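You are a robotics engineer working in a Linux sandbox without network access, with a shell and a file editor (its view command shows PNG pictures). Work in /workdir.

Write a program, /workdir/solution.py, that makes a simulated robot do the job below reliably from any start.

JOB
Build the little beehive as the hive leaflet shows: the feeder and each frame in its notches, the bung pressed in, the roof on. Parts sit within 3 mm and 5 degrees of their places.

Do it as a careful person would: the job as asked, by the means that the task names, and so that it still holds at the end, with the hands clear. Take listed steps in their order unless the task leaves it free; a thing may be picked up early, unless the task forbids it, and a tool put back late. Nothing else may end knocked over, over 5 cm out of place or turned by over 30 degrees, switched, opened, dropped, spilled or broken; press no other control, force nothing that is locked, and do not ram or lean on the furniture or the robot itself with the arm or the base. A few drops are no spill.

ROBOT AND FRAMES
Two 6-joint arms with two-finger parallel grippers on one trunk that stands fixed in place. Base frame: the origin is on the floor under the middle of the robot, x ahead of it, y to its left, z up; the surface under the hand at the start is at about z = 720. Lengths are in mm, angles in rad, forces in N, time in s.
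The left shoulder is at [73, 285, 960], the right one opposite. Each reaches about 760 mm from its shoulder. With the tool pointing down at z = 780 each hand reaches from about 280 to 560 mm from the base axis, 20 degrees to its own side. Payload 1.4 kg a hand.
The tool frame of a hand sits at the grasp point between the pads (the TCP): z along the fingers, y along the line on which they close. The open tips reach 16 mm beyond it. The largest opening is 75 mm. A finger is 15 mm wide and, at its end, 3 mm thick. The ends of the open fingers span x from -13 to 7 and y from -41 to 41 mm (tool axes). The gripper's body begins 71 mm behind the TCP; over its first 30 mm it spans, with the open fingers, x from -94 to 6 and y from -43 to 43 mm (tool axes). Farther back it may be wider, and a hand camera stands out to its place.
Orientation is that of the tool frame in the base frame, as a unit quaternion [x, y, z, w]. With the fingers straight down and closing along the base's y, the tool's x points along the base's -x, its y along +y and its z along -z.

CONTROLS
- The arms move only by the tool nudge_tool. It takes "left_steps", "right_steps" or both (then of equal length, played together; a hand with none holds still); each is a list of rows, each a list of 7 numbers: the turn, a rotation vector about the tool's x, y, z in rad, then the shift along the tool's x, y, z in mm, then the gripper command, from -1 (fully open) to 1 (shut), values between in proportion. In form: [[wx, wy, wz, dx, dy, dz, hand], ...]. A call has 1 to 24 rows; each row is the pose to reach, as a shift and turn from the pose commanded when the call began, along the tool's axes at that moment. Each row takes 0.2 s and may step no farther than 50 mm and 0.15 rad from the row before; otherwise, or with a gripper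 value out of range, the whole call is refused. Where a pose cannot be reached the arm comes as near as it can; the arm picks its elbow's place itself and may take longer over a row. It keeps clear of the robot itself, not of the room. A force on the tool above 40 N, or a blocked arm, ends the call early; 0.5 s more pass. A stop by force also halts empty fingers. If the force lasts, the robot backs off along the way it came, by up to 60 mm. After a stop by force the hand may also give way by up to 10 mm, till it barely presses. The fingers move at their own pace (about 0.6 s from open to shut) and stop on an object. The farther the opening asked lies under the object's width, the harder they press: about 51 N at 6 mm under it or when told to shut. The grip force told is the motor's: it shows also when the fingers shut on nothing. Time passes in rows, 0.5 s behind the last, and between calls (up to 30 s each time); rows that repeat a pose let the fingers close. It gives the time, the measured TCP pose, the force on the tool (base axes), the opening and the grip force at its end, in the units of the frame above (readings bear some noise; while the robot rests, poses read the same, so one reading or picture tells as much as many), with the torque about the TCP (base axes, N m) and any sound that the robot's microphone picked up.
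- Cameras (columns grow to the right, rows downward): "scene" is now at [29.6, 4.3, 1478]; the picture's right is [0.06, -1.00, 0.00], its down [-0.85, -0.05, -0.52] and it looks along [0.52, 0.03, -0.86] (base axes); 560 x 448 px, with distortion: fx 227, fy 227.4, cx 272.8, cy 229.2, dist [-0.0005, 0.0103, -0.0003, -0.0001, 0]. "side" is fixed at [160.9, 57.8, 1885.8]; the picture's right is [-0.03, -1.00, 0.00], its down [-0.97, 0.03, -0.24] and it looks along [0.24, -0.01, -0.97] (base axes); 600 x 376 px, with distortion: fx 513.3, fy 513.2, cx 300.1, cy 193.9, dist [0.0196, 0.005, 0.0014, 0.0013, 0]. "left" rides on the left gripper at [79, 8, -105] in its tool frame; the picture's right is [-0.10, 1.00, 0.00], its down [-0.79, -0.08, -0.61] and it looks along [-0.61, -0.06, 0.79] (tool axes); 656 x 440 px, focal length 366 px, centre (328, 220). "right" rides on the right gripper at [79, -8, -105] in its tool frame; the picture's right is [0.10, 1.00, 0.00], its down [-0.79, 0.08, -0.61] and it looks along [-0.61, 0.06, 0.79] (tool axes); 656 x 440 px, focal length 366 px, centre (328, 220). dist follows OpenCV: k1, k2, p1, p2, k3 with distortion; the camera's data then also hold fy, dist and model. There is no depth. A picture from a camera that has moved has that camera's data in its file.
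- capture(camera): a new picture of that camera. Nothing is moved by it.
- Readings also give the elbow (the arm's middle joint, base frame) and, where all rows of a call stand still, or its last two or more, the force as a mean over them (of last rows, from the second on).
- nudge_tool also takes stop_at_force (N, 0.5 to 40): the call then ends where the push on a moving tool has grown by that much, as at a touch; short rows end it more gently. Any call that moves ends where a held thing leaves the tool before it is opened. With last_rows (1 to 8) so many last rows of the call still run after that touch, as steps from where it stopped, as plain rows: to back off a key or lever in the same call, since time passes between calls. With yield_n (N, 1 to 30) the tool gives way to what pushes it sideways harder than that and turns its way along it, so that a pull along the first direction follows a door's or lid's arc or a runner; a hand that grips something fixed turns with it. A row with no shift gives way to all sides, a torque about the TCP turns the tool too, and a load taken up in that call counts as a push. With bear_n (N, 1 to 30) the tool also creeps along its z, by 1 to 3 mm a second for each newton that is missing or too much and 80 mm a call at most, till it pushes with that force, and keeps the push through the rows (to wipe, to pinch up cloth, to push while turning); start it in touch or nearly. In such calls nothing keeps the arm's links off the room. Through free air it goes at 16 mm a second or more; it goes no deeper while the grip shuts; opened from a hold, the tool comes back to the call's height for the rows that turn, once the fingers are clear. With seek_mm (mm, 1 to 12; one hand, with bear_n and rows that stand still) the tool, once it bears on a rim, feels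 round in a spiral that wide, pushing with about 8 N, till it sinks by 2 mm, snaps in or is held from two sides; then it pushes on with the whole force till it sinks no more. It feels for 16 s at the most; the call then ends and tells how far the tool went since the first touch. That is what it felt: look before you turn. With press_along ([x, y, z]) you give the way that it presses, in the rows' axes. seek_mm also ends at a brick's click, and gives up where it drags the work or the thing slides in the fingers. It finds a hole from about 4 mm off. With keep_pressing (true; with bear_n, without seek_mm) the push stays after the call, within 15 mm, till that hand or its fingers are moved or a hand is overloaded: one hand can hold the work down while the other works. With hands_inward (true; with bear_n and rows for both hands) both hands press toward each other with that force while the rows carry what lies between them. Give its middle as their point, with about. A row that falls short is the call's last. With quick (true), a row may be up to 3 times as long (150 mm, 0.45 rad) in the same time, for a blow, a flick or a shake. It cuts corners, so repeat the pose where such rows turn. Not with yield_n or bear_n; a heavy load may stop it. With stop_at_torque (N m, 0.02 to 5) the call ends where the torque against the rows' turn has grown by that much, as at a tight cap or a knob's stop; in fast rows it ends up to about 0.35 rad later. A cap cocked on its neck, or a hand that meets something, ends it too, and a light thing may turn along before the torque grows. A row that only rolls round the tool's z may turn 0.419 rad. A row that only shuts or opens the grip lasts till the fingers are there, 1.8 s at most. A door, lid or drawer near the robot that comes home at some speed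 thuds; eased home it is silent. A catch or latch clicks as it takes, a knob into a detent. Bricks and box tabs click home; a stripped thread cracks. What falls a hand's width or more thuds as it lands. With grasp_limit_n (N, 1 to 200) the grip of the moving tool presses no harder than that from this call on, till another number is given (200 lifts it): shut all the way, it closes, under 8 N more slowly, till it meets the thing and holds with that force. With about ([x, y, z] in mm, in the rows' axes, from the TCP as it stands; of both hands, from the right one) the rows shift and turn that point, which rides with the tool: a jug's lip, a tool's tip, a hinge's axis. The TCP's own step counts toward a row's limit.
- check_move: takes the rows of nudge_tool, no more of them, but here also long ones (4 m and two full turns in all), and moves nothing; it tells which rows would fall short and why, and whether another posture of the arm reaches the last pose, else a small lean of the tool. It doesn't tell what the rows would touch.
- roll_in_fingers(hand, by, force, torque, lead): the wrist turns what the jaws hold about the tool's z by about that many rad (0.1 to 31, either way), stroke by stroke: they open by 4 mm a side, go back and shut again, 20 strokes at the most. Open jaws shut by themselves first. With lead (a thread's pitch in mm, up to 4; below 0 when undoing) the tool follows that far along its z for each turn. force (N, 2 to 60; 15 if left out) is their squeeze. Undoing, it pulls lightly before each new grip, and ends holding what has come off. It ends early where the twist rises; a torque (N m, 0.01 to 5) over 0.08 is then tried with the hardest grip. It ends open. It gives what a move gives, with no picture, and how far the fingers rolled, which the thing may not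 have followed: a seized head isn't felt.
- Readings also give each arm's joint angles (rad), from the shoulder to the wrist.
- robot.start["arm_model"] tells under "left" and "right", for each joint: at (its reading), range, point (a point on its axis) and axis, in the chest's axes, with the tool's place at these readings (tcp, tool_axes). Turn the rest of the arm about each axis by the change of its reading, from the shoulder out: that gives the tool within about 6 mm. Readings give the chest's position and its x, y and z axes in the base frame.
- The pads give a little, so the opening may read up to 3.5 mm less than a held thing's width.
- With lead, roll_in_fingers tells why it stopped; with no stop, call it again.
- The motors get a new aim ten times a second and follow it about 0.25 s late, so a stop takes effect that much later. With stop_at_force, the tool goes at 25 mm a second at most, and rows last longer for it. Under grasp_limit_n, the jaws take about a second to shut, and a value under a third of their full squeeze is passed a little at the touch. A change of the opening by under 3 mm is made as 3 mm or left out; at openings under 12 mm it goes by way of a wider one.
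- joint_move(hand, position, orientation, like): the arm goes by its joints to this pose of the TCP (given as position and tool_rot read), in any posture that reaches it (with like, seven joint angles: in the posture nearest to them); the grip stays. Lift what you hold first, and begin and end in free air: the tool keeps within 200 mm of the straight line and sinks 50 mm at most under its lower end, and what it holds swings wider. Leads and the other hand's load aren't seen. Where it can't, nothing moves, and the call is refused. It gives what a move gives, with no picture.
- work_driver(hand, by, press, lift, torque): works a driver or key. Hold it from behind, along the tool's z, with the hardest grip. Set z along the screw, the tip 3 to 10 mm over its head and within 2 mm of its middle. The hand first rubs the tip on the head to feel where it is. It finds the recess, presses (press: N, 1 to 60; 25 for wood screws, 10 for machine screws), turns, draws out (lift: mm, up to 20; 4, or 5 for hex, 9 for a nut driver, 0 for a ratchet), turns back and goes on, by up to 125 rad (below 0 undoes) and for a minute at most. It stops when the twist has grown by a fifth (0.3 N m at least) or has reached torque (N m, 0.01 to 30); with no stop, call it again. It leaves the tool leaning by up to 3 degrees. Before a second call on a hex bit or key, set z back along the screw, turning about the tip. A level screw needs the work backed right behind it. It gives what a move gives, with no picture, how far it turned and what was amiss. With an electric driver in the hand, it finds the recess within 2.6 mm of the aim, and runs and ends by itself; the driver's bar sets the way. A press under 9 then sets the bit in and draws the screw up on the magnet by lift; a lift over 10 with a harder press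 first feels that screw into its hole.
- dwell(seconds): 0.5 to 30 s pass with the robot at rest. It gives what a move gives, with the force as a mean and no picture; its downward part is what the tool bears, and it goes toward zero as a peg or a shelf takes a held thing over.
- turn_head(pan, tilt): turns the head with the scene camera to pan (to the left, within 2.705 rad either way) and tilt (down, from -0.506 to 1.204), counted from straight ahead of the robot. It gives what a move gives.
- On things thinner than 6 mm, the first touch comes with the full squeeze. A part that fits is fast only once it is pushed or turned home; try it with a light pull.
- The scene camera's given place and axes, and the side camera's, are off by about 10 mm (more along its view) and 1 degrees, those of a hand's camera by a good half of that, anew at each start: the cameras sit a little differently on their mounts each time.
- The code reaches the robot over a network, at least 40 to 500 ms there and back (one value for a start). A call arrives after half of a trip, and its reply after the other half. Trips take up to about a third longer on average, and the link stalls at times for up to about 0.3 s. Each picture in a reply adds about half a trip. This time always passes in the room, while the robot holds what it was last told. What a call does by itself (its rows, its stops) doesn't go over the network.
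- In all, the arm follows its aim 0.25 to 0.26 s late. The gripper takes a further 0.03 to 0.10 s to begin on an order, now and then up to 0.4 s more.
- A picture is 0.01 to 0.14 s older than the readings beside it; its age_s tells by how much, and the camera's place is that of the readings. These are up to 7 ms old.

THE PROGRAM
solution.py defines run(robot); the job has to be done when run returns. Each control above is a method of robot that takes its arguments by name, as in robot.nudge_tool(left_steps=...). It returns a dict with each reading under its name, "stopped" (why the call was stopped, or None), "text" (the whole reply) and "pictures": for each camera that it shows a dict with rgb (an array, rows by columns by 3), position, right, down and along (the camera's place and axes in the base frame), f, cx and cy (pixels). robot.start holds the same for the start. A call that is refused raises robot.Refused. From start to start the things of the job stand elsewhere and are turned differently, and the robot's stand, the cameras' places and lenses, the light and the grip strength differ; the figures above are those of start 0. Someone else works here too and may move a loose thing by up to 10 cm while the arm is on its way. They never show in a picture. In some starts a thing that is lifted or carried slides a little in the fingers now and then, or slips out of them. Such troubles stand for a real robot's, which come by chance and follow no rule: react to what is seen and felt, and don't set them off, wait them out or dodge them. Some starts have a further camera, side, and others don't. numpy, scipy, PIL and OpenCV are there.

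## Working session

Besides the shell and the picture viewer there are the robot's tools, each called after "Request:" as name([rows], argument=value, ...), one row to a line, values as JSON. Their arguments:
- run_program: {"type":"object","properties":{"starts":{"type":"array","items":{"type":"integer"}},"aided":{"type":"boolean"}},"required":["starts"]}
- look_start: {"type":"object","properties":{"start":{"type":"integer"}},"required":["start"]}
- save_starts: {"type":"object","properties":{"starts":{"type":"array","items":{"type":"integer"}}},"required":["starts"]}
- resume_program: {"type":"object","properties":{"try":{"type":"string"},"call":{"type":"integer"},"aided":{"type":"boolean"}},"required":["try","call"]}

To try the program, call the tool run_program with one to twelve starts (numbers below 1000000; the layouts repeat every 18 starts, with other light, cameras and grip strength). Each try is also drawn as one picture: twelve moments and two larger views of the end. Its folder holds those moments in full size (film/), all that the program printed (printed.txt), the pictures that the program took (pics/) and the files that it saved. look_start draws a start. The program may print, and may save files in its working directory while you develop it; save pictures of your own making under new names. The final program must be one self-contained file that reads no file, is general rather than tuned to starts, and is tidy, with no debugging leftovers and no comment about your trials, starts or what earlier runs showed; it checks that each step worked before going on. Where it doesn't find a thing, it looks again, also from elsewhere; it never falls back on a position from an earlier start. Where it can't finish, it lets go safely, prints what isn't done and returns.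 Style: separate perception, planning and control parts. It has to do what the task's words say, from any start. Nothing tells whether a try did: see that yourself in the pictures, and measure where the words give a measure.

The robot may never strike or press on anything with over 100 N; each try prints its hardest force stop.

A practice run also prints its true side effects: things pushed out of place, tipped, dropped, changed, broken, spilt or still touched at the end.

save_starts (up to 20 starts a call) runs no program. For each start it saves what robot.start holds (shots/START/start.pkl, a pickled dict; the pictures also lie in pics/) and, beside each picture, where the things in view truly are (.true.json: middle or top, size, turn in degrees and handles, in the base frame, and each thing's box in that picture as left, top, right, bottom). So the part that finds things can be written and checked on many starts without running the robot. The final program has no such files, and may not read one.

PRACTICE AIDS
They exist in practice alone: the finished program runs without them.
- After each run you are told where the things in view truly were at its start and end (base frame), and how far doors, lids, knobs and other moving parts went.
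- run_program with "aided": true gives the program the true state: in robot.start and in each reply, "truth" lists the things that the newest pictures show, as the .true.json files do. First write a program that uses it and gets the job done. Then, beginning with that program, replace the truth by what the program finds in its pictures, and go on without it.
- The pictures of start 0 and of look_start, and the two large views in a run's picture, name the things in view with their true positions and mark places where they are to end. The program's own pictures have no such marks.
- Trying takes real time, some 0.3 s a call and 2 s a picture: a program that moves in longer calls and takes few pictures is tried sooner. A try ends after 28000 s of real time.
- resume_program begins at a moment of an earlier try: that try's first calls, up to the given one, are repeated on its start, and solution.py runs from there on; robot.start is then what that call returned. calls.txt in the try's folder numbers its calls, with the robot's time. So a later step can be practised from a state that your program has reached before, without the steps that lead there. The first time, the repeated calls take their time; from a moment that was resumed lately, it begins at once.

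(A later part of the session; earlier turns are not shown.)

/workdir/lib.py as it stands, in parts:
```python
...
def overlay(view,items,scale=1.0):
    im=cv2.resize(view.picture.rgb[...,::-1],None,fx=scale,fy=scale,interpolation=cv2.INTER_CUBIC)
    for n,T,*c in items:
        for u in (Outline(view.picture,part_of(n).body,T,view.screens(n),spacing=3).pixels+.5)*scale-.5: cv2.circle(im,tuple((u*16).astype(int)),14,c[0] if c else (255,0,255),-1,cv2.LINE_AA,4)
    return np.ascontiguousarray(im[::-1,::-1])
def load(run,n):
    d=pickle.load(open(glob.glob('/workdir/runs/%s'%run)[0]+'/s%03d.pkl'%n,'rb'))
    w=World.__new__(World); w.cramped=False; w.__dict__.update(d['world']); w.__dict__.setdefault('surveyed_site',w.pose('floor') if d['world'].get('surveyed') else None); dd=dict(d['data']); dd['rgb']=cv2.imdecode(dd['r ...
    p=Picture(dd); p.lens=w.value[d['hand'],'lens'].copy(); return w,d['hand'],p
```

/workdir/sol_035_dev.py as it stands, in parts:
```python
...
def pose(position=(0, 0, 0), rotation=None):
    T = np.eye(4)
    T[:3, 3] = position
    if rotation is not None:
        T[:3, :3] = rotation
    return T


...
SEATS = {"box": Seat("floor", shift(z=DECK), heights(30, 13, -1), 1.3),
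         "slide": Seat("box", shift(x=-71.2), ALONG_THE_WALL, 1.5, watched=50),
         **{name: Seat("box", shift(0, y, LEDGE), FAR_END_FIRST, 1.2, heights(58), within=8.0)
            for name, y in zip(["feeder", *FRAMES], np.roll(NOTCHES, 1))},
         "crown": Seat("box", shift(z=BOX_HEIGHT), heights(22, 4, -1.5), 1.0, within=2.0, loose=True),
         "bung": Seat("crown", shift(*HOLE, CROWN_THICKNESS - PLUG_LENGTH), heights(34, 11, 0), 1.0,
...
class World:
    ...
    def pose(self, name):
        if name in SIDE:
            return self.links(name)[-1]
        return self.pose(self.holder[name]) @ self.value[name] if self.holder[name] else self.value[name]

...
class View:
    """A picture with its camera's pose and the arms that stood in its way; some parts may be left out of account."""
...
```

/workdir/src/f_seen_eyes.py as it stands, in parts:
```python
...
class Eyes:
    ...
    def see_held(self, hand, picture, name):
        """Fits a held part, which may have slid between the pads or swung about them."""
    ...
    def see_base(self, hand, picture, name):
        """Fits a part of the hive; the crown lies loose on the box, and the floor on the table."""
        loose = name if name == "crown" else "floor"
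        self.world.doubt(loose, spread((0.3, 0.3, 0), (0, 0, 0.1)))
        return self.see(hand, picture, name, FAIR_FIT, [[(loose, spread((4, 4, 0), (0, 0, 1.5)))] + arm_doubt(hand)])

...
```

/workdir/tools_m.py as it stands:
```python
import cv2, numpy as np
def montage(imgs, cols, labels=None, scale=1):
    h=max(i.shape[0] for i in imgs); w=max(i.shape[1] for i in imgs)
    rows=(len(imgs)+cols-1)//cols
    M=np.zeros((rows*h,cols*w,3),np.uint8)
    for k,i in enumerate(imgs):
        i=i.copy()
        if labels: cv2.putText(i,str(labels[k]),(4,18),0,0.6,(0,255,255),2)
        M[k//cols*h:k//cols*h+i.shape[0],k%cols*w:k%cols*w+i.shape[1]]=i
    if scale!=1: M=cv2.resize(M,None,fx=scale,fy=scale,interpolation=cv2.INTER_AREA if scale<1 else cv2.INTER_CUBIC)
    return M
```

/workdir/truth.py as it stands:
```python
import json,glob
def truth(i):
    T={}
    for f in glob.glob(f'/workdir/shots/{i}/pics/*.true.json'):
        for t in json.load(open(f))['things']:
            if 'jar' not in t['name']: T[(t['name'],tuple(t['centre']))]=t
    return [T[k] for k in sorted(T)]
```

```bash
cd /workdir && awk '/^PLAN roof/{f=1} f' runs/037_start145/log.txt | grep -v "None 0.00" | cut -c1-120 | sed -e 's/ real.*//' | head -210
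```

```text
PLAN roof ['l w15 t64 a0 @[ 0. 12. 56.]']
  go left [670.5 343.4 810.2] call 405
shot 125 left call 406 t 926
   see roof True 0.80 n193 [-0.3 -3.5  2.3  0.   0.3  0.5]
  line_up [0.8 0.3] call 407
  line_up [ 1.2 -0.5] call 410
  fingers left 0 15.7 57.1 [-2.7, 0.5, 0.7]
shot 126 left call 413 t 938
PLAN roof ['l w15 t65 a0 @[-0. 11. 58.]']
  go left [556.3  12.5 966.7] call 416
  go right [395.2 -60.4 921.8] call 417
shot 127 left call 418 t 954
shot 128 right call 419 t 954
   see box True 0.74/0.81 n249 [-0.9 -1.2  0.9 -0.8  0.1 -0.8]
   see roof True 0.81 n158 [-0.3  5.6 -0.6  0.8  1.4  0.6]
  line_up [ 2.5 -0.4] call 420
shot 129 left call 422 t 959
shot 130 right call 423 t 959
   see box True 0.82 n241 [ 0.2 -0.5  0.1 -0.1 -0.  -0.3]
   see roof True 0.71/0.72/0.73/0.75 n204 [ 1.6  0.5 -0.3  0.2 -1.1  0.7]
  line_up [1.1 1.2] call 426
  feel False [ 2.5 34.8] [-10.9, 1.7, -2.3] call 428
shot 131 left call 430 t 971
shot 132 right call 431 t 971
   see box True 0.82 n249 [ 0.  -0.1  0.1 -0.  -0.1 -0. ]
   see roof True 0.72/0.73/0.75/0.77 n214 [ 2.7  5.4  0.5  1.6 -0.4 -0.3]
  line_up [ 1.1 -0.9] call 433
  feel False [ 2.6 37.6] [-2.8, -0.3, 0.0] call 435
shot 133 left call 437 t 981
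shot 134 right call 438 t 981
   see box True 0.83 n246 [-0.1  0.  -0.1 -0.  -0.  -0. ]
   see roof True 0.76/0.75/0.79/0.76 n204 [ 0.8  2.6 -0.2  1.5 -0.3  0.7]
  line_up [ 2.2 -1.3] call 442
  feel False [ 3.8 34.9] [-10.2, 0.2, -1.5] call 444
shot 135 left call 446 t 993
shot 136 right call 447 t 993
   see box True 0.82 n244 [ 0.  -0.1 -0.1 -0.  -0.  -0. ]
   see roof True 0.73/0.74/0.73/0.78 n216 [ 2.3  6.  -0.4  2.1 -0.1 -1. ]
  line_up [ 0.7 -1.1] call 449
  feel False [ 1.9 35.6] [-2.7, -0.5, -0.9] call 451
shot 137 left call 453 t 1003
shot 138 right call 454 t 1003
   see box True 0.82 n242 [ 0.2  0.1 -0.2 -0.  -0.   0. ]
   see roof True 0.74/0.74/0.73/0.79 n219 [ 2.4  7.2 -1.2  1.4 -0.2 -1.3]
  line_up [ 1.3 -2. ] call 456
  feel False [ 0.8 36.4] [2.1, -1.4, -0.1] call 458
shot 139 left call 460 t 1013
shot 140 right call 461 t 1013
   see box True 0.81 n244 [ 0.1  0.  -0.  -0.  -0.  -0. ]
   see roof True 0.70/0.70/0.70/0.71 n224 [ 0.4  4.1  0.4  1.1 -0.1  0.1]
  line_up [0.8 1.1] call 465
  feel False [ 2.7 36. ] [3.7, -1.6, -0.2] call 467
shot 141 left call 469 t 1026
shot 142 right call 470 t 1026
   see box True 0.81 n242 [ 0.1 -0.1 -0.1 -0.  -0.  -0. ]
   see roof True 0.71/0.72/0.72/0.73 n223 [-0.2  0.3 -0.7  1.8 -0.1  0.1]
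  line_up [ 1.  -0.6] call 474
  feel False [ 3.1 36.8] [-1.4, 0.8, 0.8] call 476
shot 143 left call 478 t 1038
shot 144 right call 479 t 1038
   see box True 0.82 n247 [-0.1 -0.1 -0.1 -0.  -0.   0. ]
   see roof True 0.74/0.74/0.74/0.78 n213 [ 2.3  4.9  0.3  0.2 -0.4 -1.4]
  line_up [0.4 0.8] call 480
  feel False [ 4.4 36.9] [-8.5, -1.6, 1.0] call 482
PRINT Trouble: the roof did not go into its place.
  fingers left 0 15.7 57.4 [-0.8, -1.1, 1.5]
  misfit roof [ 3.7 37.   0.1] sd [0.9 0.5 0.4 0.2 0.3 0.5] [  3.8  -0.3 130.3]
  go right [ 186.6 -507.2 1233.3] call 485
PLAN roof ['l w15 t76 a0 @[-0.  9. 57.]']
  go left [558.3  10.9 960.7] call 486
  go right [ 406.9 -108.7  890.7] call 487
shot 145 left call 488 t 1060
shot 146 right call 489 t 1060
   see box True 0.80 n284 [-1.7  1.6 -0.6  0.3  0.5  0.7]
   see roof True 0.82 n181 [-1.  -0.3  1.7  0.1 -0.4 -0.6]
  line_up [3.4 0.7] call 489
shot 147 left call 491 t 1064
shot 148 right call 492 t 1064
   see box True 0.79 n278 [ 0.   0.2 -0.2  0.1  0.1  0.1]
   see roof True 0.68/0.69/0.77/0.74 n166 [-2.7 -1.1 -3.   0.1  2.1 -0.8]
  line_up [0.7 1.7] call 496
  feel False [ 1.6 39.3] [2.2, -0.4, 0.2] call 497
shot 149 left call 499 t 1075
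shot 150 right call 500 t 1075
   see box True 0.81 n236 [ 3.4 -0.7  3.5 -0.  -0.6  0.3]
   see roof True 0.70/0.71/0.72/0.72 n166 [ 2.   2.3  0.4  0.4 -0.6  0.4]
  line_up [ 1.1 -1.2] call 502
  feel False [ 1.6 35.8] [5.9, 1.2, -0.2] call 504
shot 151 left call 508 t 1088
shot 152 right call 509 t 1088
   see box True 0.79 n278 [ 0.1 -0.1 -0.5 -0.1 -0.   0. ]
   see roof True 0.70/0.69/0.71/0.73 n169 [ 0.6  1.4 -0.3  0.8 -0.  -0.2]
  line_up [0.8 0. ] call 510
  feel False [ 2.  34.6] [-7.3, 0.7, -1.2] call 512
shot 153 left call 514 t 1096
shot 154 right call 515 t 1096
   see box True 0.80 n278 [ 0.1  0.  -0.3 -0.   0.   0. ]
   see roof True 0.66/0.65/0.68/0.69 n164 [ 0.5  0.5  0.7  0.7 -0.1  0.2]
  line_up [1.2 0.3] call 519
  feel False [ 3.5 36.6] [3.1, -1.0, 0.5] call 521
shot 155 left call 523 t 1109
shot 156 right call 524 t 1109
   see box True 0.80 n280 [ 0.2 -0.1 -0.1  0.  -0.  -0. ]
   see roof True 0.77/0.76/0.77/0.76 n174 [-0.1 -0.4 -0.8  1.3 -0.  -0. ]
  line_up [1.8 1. ] call 528
  feel False [0.8 7.1] [-2.5, -0.5, 2.4] call 534
shot 157 left call 536 t 1128
shot 158 right call 537 t 1128
   see box True 0.76/0.76 n277 [ 0.4 -0.1 -0.2 -0.   0.1 -0.1]
   see roof True 0.78 n186 [-0.1  1.3 -1.   0.6  0.2 -0. ]
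  line_up [2.2 0.8] call 541
  feel True [2.2 6.2] [-0.2, 0.6, 2.0] call 546
  bear -0.15 [556.4   6.1 901.3] [-0.2, 0.0, 4.6] call 547
shot 159 left call 548 t 1144
shot 160 right call 549 t 1144
   see box True 0.81 n214 [ 0.4 -0.1 -0.1 -0.   0.  -0.1]
   see roof True 0.72/0.72/0.71/0.72 n265 [-1.7 -1.6  2.3 -0.2 -0.5 -0.8]
  misfit roof [3.8 0.4 0.2] sd [1.9 1.3 0.5 0.2 0.3 0.5] [-2.6 -2.7 94.8]
shot 161 left call 551 t 1150
shot 162 right call 552 t 1150
   see box True 0.75/0.75 n276 [-0.1  0.2 -0.4  0.   0.1 -0.2]
   see roof True 0.68/0.72/0.76/0.75 n174 [ 1.3 -1.7  0.1 -0.6 -0.1 -2.2]
  line_up [ 1.2 -0.6] call 555
  feel True [1.1 4.7] [-6.8, 1.6, -1.2] call 560
  bear -0.15 [556.    6.6 902.3] [2.8, -1.4, 1.2] call 561
shot 163 left call 562 t 1166
shot 164 right call 563 t 1166
   see box True 0.80 n216 [-1.4 -0.4 -0.4 -0.1  0.1  0.1]
   see roof True 0.70/0.70/0.72/0.70 n268 [-2.  -3.2  1.5  0.1 -0.5 -0. ]
  misfit roof [4.6 0.5 0.4] sd [1.  0.6 0.6 0.2 0.4 0.3] [-3.5 -3.  95.1]
shot 165 left call 565 t 1172
shot 166 right call 566 t 1172
   see box True 0.76/0.77 n277 [-0.1  0.5 -0.3  0.1  0.1  0. ]
   see roof True 0.68/0.70/0.73/0.69 n168 [ 0.9  5.1  0.1 -0.3  0.2 -0.7]
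  line_up [ 0.5 -0.6] call 567
  feel False [1.4 7. ] [1.0, -0.2, 2.4] call 573
PRINT Trouble: the roof did not go into its place.
  fingers left 0 15.7 57.1 [1.4, -0.4, 2.0]
  misfit roof [0.7 6.5 0.2] sd [1.  1.  0.8 0.4 0.4 0.4] [ -0.1  -1.  100.1]
  go right [ 185.  -506.8 1227.7] call 576
PRINT Trouble: there is no room to lay the roof down.
  fingers left 0 15.7 57.1 [-0.2, 0.0, -3.8]
  misfit roof [ 2.7 43.9  0.4] sd [1.1 1.1 1.  0.4 0.4 0.5] [ -2.7   0.2 138.5]
PLAN roof ['l w15 t79 a0 @[ 0.  7. 57.]']
  go left [558.5   6.8 961.4] call 579
  go right [ 395.2 -118.4 1024.6] call 580
shot 167 left call 581 t 1204
   see roof True 0.94 n107 [ 0.   0.8  1.3  0.9 -0.1 -0.1]
shot 168 right call 584 t 1209
   see box True 0.80 n223 [ 2.3  3.2  0.5  0.1 -0.4  0.2]
   see roof True 0.76/0.79/0.80/0.81 n244 [-2.7 -2.1 -0.2  0.8  0.2 -0.6]
  line_up [3.4 0.3] call 584
shot 169 left call 586 t 1213
   see roof True 0.95 n107 [-0.1 -0.9  0.7 -1.   0.  -0. ]
shot 170 right call 587 t 1213
   see box True 0.77/0.80 n220 [-0.2 -0.1 -0.3 -0.   0.1 -0. ]
   see roof True 0.68/0.68/0.68/0.67 n255 [-0.3  0.5 -0.6  1.4 -0.2  0.1]
  line_up [0.9 0.2] call 588
  feel True [1.7 6.1] [-6.2, 1.6, 1.4] call 593
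  bear -0.15 [557.1  10.2 901. ] [-1.5, 0.4, 1.0] call 594
shot 171 left call 595 t 1227
shot 172 right call 596 t 1227
   see box True 0.82 n168 [ 0.2 -0.2  0.  -0.  -0.  -0.1]
   see roof True 0.78 n348 [ 0.1 -0.5  1.   0.1 -0.2 -0.4]
  misfit roof [1.9 3.1 0.1] sd [0.8 0.5 0.8 0.3 0.3 0.2] [-2.4 -0.3 95.5]
  bear 0.0 [557.    9.4 901.9] [3.8, -0.6, -0.4] call 597
  fingers left 40 39.7 0.1 [-0.3, 0.2, -0.2]
  misfit roof [1.8 2.4 0.2] sd [1.6 1.4 1.5 1.  1.1 1. ] [-2.1  0.1 95.1]
shot 173 left call 600 t 1234
   see roof True 0.59/0.58 n104 [ 0.9  3.6 -0.7 -0.6 -0.6  0.2]
shot 174 right call 601 t 1234
   see box True 0.82 n168 [-0.2  0.  -0.1 -0.   0.1 -0. ]
   see roof True 0.78 n383 [ 0.6 -0.7 -0.7  0.4 -0.1 -0.2]
  misfit roof [1.4 0.  0.3] sd [0.7 0.5 0.7 0.3 0.3 0.2] [-1.3 -0.2 94. ]
  misfit roof [1.4 0.  0.3] sd [0.7 0.5 0.7 0.3 0.3 0.2] [-1.3 -0.2 94. ]
  misfit roof [1.4 0.  0.3] sd [0.7 0.5 0.7 0.3 0.3 0.2] [-1.3 -0.2 94. ]
  go left [ 189.4  506.7 1234.4] call 602
  go right [ 190.2 -505.6 1229.3] call 603
PRINT The hive is built.
```

```bash
cd /workdir && export OMP_NUM_THREADS=1 OPENBLAS_NUM_THREADS=1; cat > q8.py <<'E'
# q8.py part run shots: belief after the look (replayed) drawn in; part magenta, base yellow, crown cyan
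from lib import *
name,run=sys.argv[1:3]; I=[];L=[]
for n in map(int,sys.argv[3:]):
    w,h,p=load(run,n); e=Eyes(None,w); e.see_base(h,p,SEATS[name].base); e.see_held(h,p,name); v=View(w,h,p)
    items=[(name,v.back@w.pose(name)),(SEATS[name].base,v.back@w.pose(SEATS[name].base),(255,255,0))]
    if name=='roof': items.append(('crown',v.back@w.pose('crown'),(0,255,0)))
    I.append(overlay(v,items,1.5)); L.append('%d %s'%(n,h))
cv2.imwrite('v/out.png',montage(I,2,L,1.0))
E
python q8.py roof 037_start145 129 130 134 152
```

```text
(no output)
```

View /workdir/v/out.png

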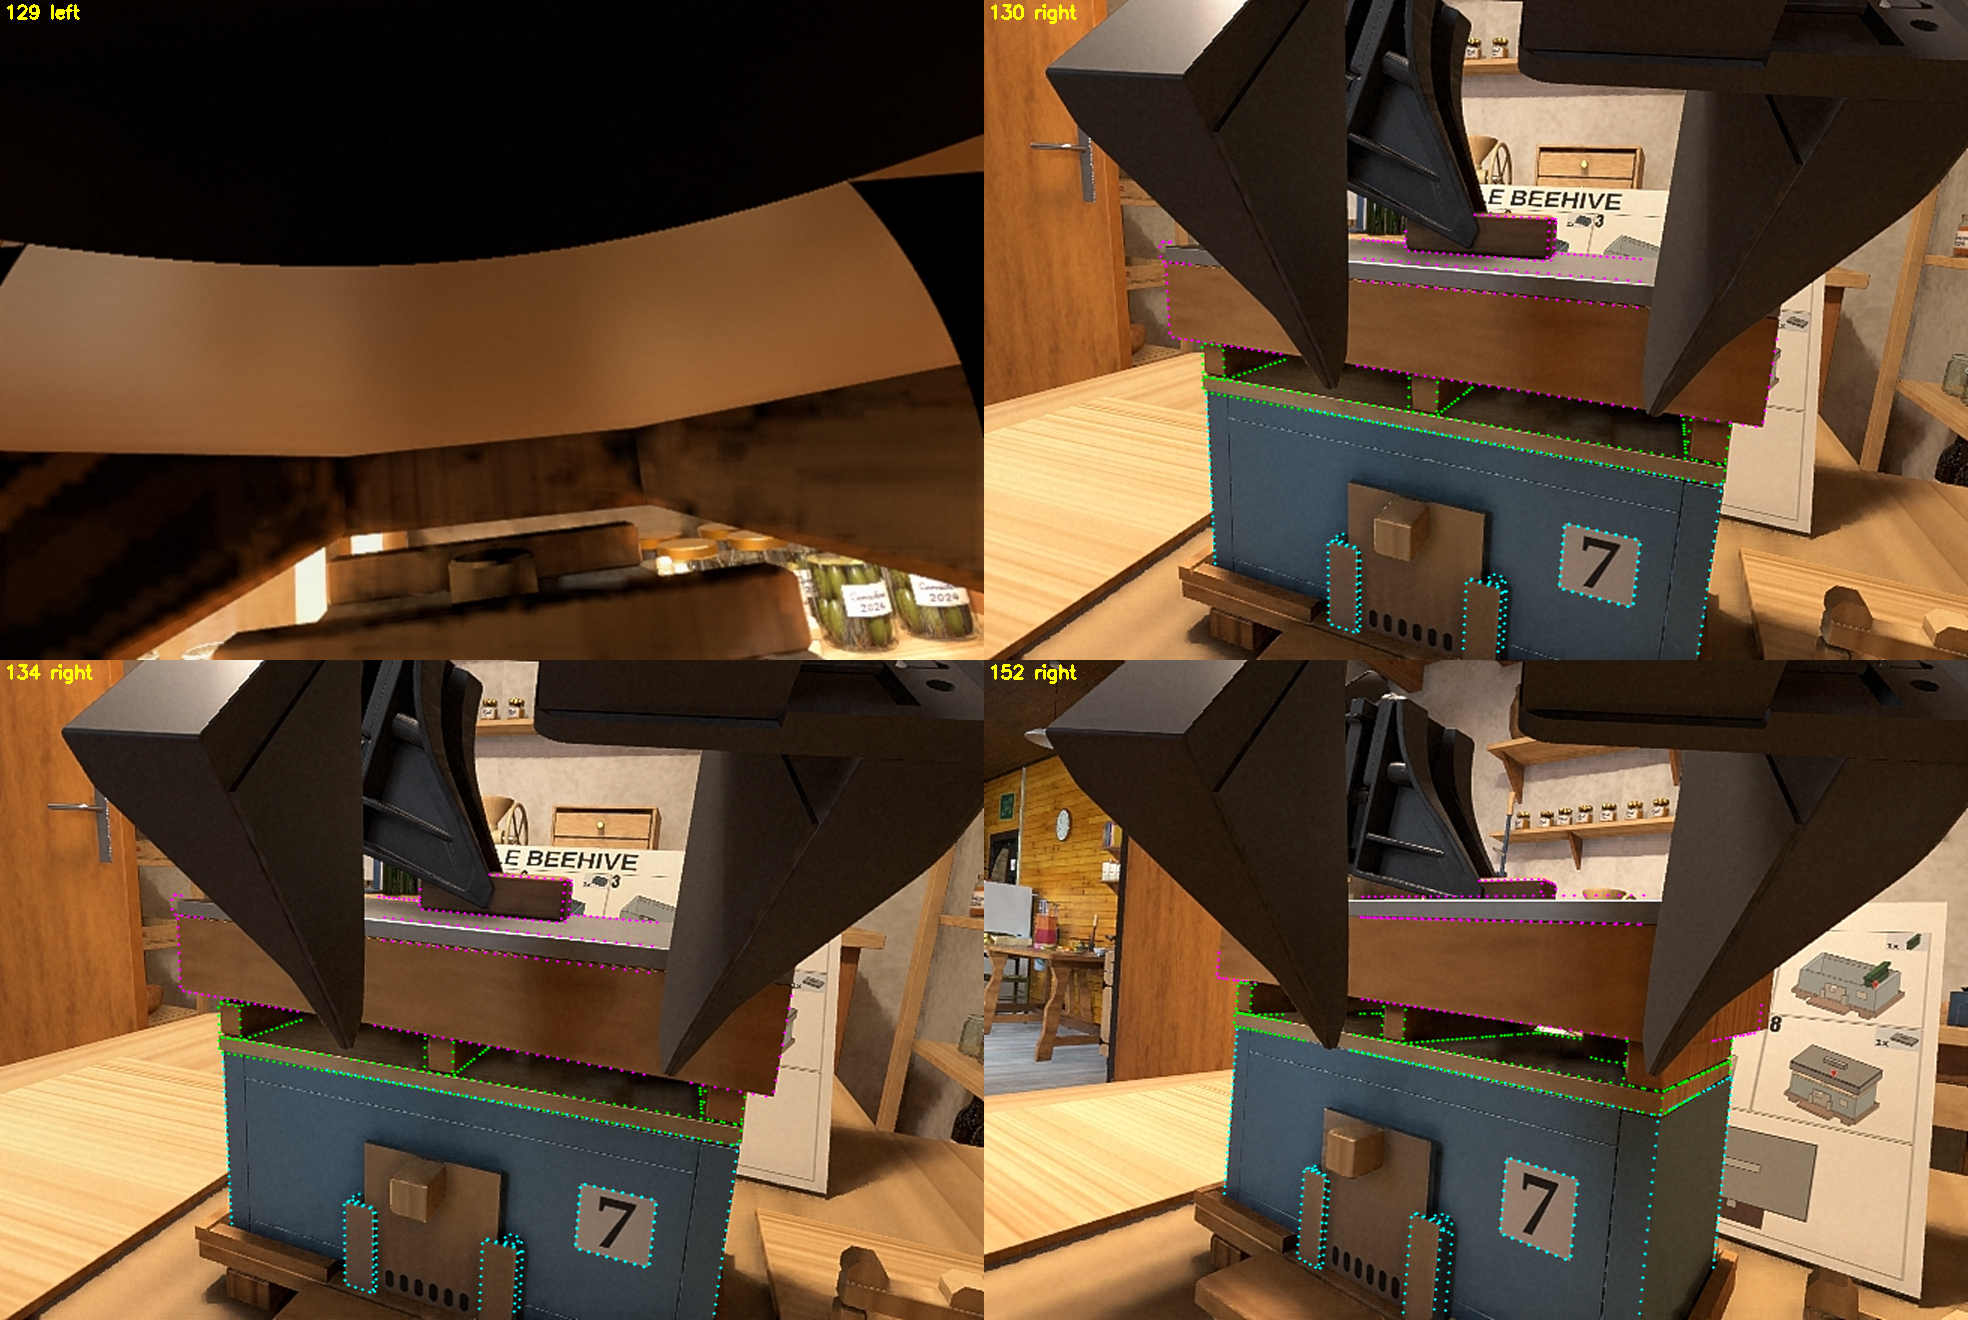

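```bash
cd /workdir && cat src/i_views.py; sed -n 1,175p src/h_moves.py
```

```text
# ======================================================================================
# Planning III: where to look from
# ======================================================================================

FIELD, FIELD_CELL = np.array([0.84, 0.54]), 0.04


@functools.lru_cache(maxsize=None)
def free_field(hand):
    """Map of the directions in which a hand's camera sees past its open fingers."""
    slopes = np.dstack(np.meshgrid(*[np.arange(-half, half, FIELD_CELL) for half in FIELD], indexing="ij"))
    rays = np.dstack([slopes + FIELD_CELL / 2, np.ones(slopes.shape[:2])])
    mount = CAMERA_MOUNT[hand]
    hidden = gripper_body(round(OPEN_WIDTH)).hides(apply(mount, 400 * rays.reshape(-1, 3)), mount[:3, 3], grow=3.0)
    return np.pad(~hidden.reshape(slopes.shape[:2]), 1)


def in_field(hand, cameras, points):
    """Which points lie in the free part of the picture, for one camera pose or many."""
    seen, field = apply(inverse(cameras), points), free_field(hand)
    slopes = seen[..., :2] / np.maximum(seen[..., 2:], 1)
    cells = np.clip((slopes + FIELD) / FIELD_CELL + 1, 0, np.subtract(field.shape, 1))
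    return field[cells[..., 0].astype(int), cells[..., 1].astype(int)]


def unblocked(world, hand, eye, points, subjects=()):
    """Which points neither the other arm nor any thing but the subjects hides from the eye."""
    hidden = np.zeros(len(points), bool)
    for body, T in scenery(world, subjects) + arm_bodies(world, OTHER[hand]):
        hidden |= body.hides(apply(inverse(T), points), apply(inverse(T), eye), start=2.5)
    return ~hidden


class Wish:
    """What a picture is to show: points with weights, seen from about so far and along about this direction,
    though not along the earlier ones. The subjects are the parts that the points lie on; the arm is to avoid
    some bodies beside those that are there now."""

    def __init__(self, points, distance, direction, subjects=(), earlier=(), weights=None, avoid=()):
        self.points, self.distance, self.direction = points, distance, unit(np.array(direction, float))
        self.subjects, self.earlier, self.avoid = subjects, earlier, list(avoid)
        self.weights = np.full(len(points), 1 / len(points)) if weights is None else weights / weights.sum()
        self.middle = self.weights @ points

    @classmethod
    def of(cls, world, name, direction, earlier=()):
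        """A close look at a whole part."""
        part = part_of(name)
        points = apply(world.pose(name), part.skin[::1 + len(part.skin) // 60])
        return cls(points, 170 + part.body.radius, direction, [name], earlier)


def viewpoint(world, hand, wish):
    """The posture whose picture suits the wish best; None if there is none."""
    space, mount = Space.now(world, hand), world.value[hand, "mount"]
    arms = Space(world, hand, arm_bodies(world, OTHER[hand]) + wish.avoid)
    angles = np.array(list(itertools.product(range(-135, 136, 15), range(20, -71, -10), (0, -25, 25, -50, 50))))
    turns = np.tile(np.eye(4), (len(angles), 1, 1))
    turns[:, :3, :3] = Rotation.from_euler("ZYX", angles, degrees=True).as_matrix()
    aims = list(itertools.product((1.0, 1.25, 1.55), (-0.3, -0.12)))
    targets = [apply(mount, unit([0, slope, 1]) * wish.distance * k) for k, slope in aims]
    tools = np.concatenate([pose(wish.middle) @ turns @ DOWN @ pose(-target) for target in targets])
    farther = np.repeat([k for k, _ in aims], len(turns))
    q, margin = space.solve(tools)
    cameras, farther, q, margin = (a[margin > 0.08] for a in (tools @ mount, farther, q, margin))
    rays = unit(wish.middle - cameras[:, :3, 3])
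    framed = in_field(hand, cameras, wish.points)
    cost = (4 * (1 - rays @ wish.direction) + 1.5 * (farther - 1) + 2 * np.maximum(0.3 - margin, 0)
            + 0.15 * q[:, 4] ** 2 + 0.1 * q[:, 5] ** 2 + 0.0003 * travel(q, world.posture(hand))
            + 5 * (~framed @ wish.weights))
    for other in wish.earlier:
        cost += 1.5 * np.exp((rays @ other - 1) / 0.06)
    order, best = np.argsort(cost)[:1200], (np.inf, None)
    for batch in np.array_split(order, 1 + len(order) // 40):
        if not len(batch) or cost[batch[0]] > best[0] - 0.3:
            break
        free = (space.clearance(q[batch], world.width[hand]) > 26) & (arms.clearance(q[batch], OPEN_WIDTH, 55.0) > 50)
        for k in batch[free][:4]:
            hidden = framed[k] & ~unblocked(world, hand, cameras[k, :3, 3], wish.points, wish.subjects)
            best = min(best, (cost[k] + 4 * (hidden @ wish.weights), q[k]), key=lambda option: option[0])
    return best[1]
# ======================================================================================
# Planning II: which hand takes a part how, and where it changes its grip on the way
# ======================================================================================

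APPROACH, POKE_HEIGHT = 55.0, 35.0
TOUCH = 0.15  # kg with which a hand bears on what it is to stay in touch with
YAWS = [turn("z", yaw) for yaw in range(0, 360, 30)]


def offset_of(name, A, B):
    """How far the corners of a part lie apart in two poses, at most."""
    part = part_of(name)
    corners = apply(A, part.body.corners)
    return min(np.linalg.norm(corners - apply(B @ T, part.body.corners), axis=1).max() for T in part.alike)


def misfit(world, name):
    """How far a part's middle lies beside its place, how far its corners lie above it, and how far it is turned."""
    seat, part = SEATS[name], part_of(name)
    T = inverse(world.pose(seat.base) @ seat.place) @ world.pose(name)
    T = min((T @ alike for alike in part.alike), key=lambda T: abs(yaw_of(T)))
    return (np.linalg.norm((apply(T, part.body.middle) - part.body.middle)[:2]),
            (apply(T, part.body.corners) - part.body.corners)[:, 2].max(), abs(yaw_of(T)))


def is_seated(world, name, slack=0.0):
    return (misfit(world, name) < SEATS[name].limits + slack).all()


def free_height(part, T, bodies):
    """How far a part must rise from T to be clear of the things round it."""
    heights = np.arange(20.0, 140.0, 5.0)
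    gaps = distances(apply(T, part.skin) + heights[:, None, None] * UP, bodies, 12.0).min(1)
    return heights[np.argmax(gaps >= min(gaps.max(), 12.0) - 0.5)]


def handover_poses(part):
    """Poses of a part in free air, where both hands can reach it."""
    faces = [turn("x", a) for a in (0, 90, 180, 270)] + [turn("y", a) for a in (90, 270)]
    return [shift(400, 0, 1030) @ turn("z", yaw) @ turn("x", tilt) @ face @ pose(-part.body.middle)
            for yaw in range(0, 360, 30) for tilt in (0, 30, -30) for face in faces]


def free_places(world, name, rests):
    """Poses in which a part, lying in one of the given ways, has room on the table or on the left board."""
    part, bodies = part_of(name), obstacles(world, world.pile(name))
    spots = [shift(x, y, BOARD - TABLE) for x in (-130, -70, 0) for y in (320, 390)]
    if part.body.radius < 100:
        spots += [shift(x, y) for x in (-170, -110, 0) for y in (-500, -430, -170, -80, 80, 170)]
    poses = [world.site() @ spot @ yaw @ rest for spot in spots for yaw in YAWS for rest in rests]
    return [T for T in poses if distances(apply(shift(z=16) @ T, part.skin), bodies, 15.0).min() > 14]


def resting_poses(world, name):
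    """Where a part can be set down upright, to be taken anew."""
    if name == "crown":
        return [world.pose("box") @ shift(z=BOX_HEIGHT) @ yaw for yaw in YAWS]
    return [] if name == "slide" else free_places(world, name, part_of(name).rests[:1])


@functools.lru_cache(maxsize=None)
def pair_cost(giving, taking):
    """Cost of one hand joining the other on a part; infinite where they would touch."""
    balls = arm_balls(round(taking.opening))
    balls = balls[balls[:, 0] == 6]
    bodies = [gripper_body(round(giving.opening)), gripper_body(round(giving.width))]
    bodies += [body for link, body in LINK_BODIES if link == 6]
    poses = [inverse(giving.T @ shift(z=-a)) @ taking.T @ shift(z=-b)
             for a, b in ((0, 0), (0, 20), (0, 50), (20, 0), (50, 0))]
    gaps = distances(apply(np.array(poses), balls[:, 1:4]), [(body, pose()) for body in bodies], balls[:, 4] + 20)
    least = (gaps - balls[:, 4]).min()
    return np.inf if least < 6 else (20 - least) / 14


class Stop:
    """A pose of a part on its way, where a hand takes it or lets it go, and the pose near it that is clear of all."""

    def __init__(self, T, clear=None, in_air=False):
        self.T, self.clear, self.in_air = T, T if in_air else clear, in_air
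        self.resting = self.clear is None


Leg = collections.namedtuple("Leg", "hand grasp start end")


class Itinerary:
    """Finds the cheapest way to bring a part to one of several goals; the first grasp may come askew.

    Costs are first reckoned from reach alone. Clearance is only checked for the way that looks
    best, over and over, until that way proves free."""

    def __init__(self, world, name, goals, askew=0, shunned=(), caution=1.0):
        self.world, self.name, self.part, self.askew = world, name, part_of(name), askew
        self.holder = world.holder[name] if world.holder[name] in SIDE else None
        self.grasps = list(self.part.grasps)
        self.least_margin, self.least_gap = 0.08 * caution, 1.2 * caution
        if self.holder:
            self.least_margin, self.least_gap = 0.06 * caution - 0.02, 0.0
            width = world.width[self.holder]
            near = min(self.grasps, key=lambda g: abs(g.width - width) + sum(gap(g.T, inverse(world.value[name]))))
            self.grasps.append(Grasp(inverse(world.value[name]), near.width, near.opening, 0.0, cant=near.cant))
        self.bodies = obstacles(world, world.pile(name))
        self.stops, self.costs, self.checked = [], {hand: [] for hand in SIDE}, set()
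        self.add([Stop(world.pose(name) @ turn("z", askew)), *goals])
        self.goals = np.arange(1, len(self.stops))
        self.pairs = np.zeros((len(self.grasps),) * 2)
        for hand, failed in shunned:
            apart = np.array([gap(failed.T, grasp.T) for grasp in self.grasps])
            self.costs[hand] += 1.5 * np.exp(-((apart / 20) ** 2).sum(1))

    def add(self, stops):
        tools = np.array([stop.T for stop in stops])[:, None] @ np.array([grasp.T for grasp in self.grasps])
        fitting = np.array([[stop.resting or not grasp.cant for grasp in self.grasps] for stop in stops])
        for hand in SIDE:
            space = Space(self.world, hand, ())
            q, margin = space.solve(tools)
            margin = np.minimum(margin, space.solve(tools @ shift(z=-APPROACH))[1])
            cost = 4 * np.maximum(0.3 - margin, 0) + 0.1 * q[..., 4] ** 2 + 0.03 * q[..., 5] ** 2
            cost += 0.5 * np.array([grasp.cost for grasp in self.grasps])
            cost[~fitting | (margin <= self.least_margin)] = np.inf
            self.costs[hand] = np.vstack([*self.costs[hand], *cost])
        self.stops += stops

    def check(self, s, hand, g):
        """Works out the true cost of a grasp at a stop, and of the next cheapest ones there too."""
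        stop, costs = self.stops[s], self.costs[hand][s]
        if stop.clear is None:
            stop.clear = shift(z=free_height(self.part, stop.T, self.bodies)) @ stop.T
        askew = 0 if s else self.askew
        around = Space(self.world, hand, self.bodies)
        itself = Space(self.world, hand, [(self.part.body, stop.T @ turn("z", -askew))] * (self.name != "bung"))
        for k in [g, *[k for k in np.argsort(costs) if (s, hand, k) not in self.checked and k != g][:5]]:
            self.checked.add((s, hand, k))
            if np.isfinite(costs[k]):
                grasp = self.grasps[k].turned(askew)
                T = stop.T @ grasp.T
                coming = itself.solve(np.array([T @ shift(z=-d) for d in (0, 10, 22, 36, APPROACH)]))[0]
                rising, margin = around.solve(np.array([blend(stop.T, stop.clear, t) for t in (0.3, 0.6, 1)]) @ grasp.T)
                own = itself.clearance(coming, grasp.opening, 4.0).min() if k < len(self.part.grasps) else 4.0
                other = min(*around.clearance(coming, grasp.opening, 7.0), *around.clearance(rising, grasp.width, 7.0))
                if min(own, other) > self.least_gap and margin.min() > self.least_margin:
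                    costs[k] += 0.2 * (4 - own) + 0.04 * (7 - other) ** 2 + 2 * max(0.2 - margin.min(), 0)
                else:
                    costs[k] = np.inf

    def arms_meet(self, s, giver, g, taker, k):
        stop, width = self.stops[s], self.grasps[k].opening
        space = Space(self.world, giver, ())
        links = link_poses(space.base, space.solve(stop.T @ self.grasps[g].T)[0])
        space = Space(self.world, taker, [(body, links[link]) for link, body in LINK_BODIES])
        tools = np.array([stop.T @ self.grasps[k].T @ shift(z=-d) for d in (0, APPROACH)])
        return space.clearance(space.solve(tools)[0], width).min() < 12

    def cheapest(self, changes):
        """The best way with so many changes of grip, as legs: (hand, grasp, stop it is brought to)."""
        in_air = np.array([stop.in_air for stop in self.stops])
        usable = np.arange(len(self.stops)) > self.goals[-1]
        ways = {hand: [(self.costs[hand][s, g], [(hand, g, s)])
                       for g, s in enumerate(self.goals[self.costs[hand][self.goals].argmin(0)])] for hand in SIDE}
        for _ in range(changes):
            longer = {hand: [(np.inf, [])] * len(self.grasps) for hand in SIDE}
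            for giver, taker in itertools.product(SIDE, SIDE):
                taking = self.costs[taker] + [cost for cost, _ in ways[taker]]
                reached = np.isfinite(taking.min(1) + self.costs[giver].min(1))
                stops = np.flatnonzero(usable & reached & (~in_air | (giver != taker)))
                grips = np.flatnonzero(np.isfinite(taking[stops]).any(0))
                if len(stops):
                    total = (self.costs[giver][stops, :, None] + taking[np.ix_(stops, grips)][:, None]
                             + np.where(in_air[stops, None, None], self.pairs[:, grips], 0.5))
                    for g, options in enumerate(total.transpose(1, 0, 2)):
                        s, k = np.unravel_index(options.argmin(), options.shape)
                        if options[s, k] < longer[giver][g][0]:
                            longer[giver][g] = (options[s, k], [(giver, g, stops[s])] + ways[taker][grips[k]][1])
            ways = longer
        if self.holder:
```

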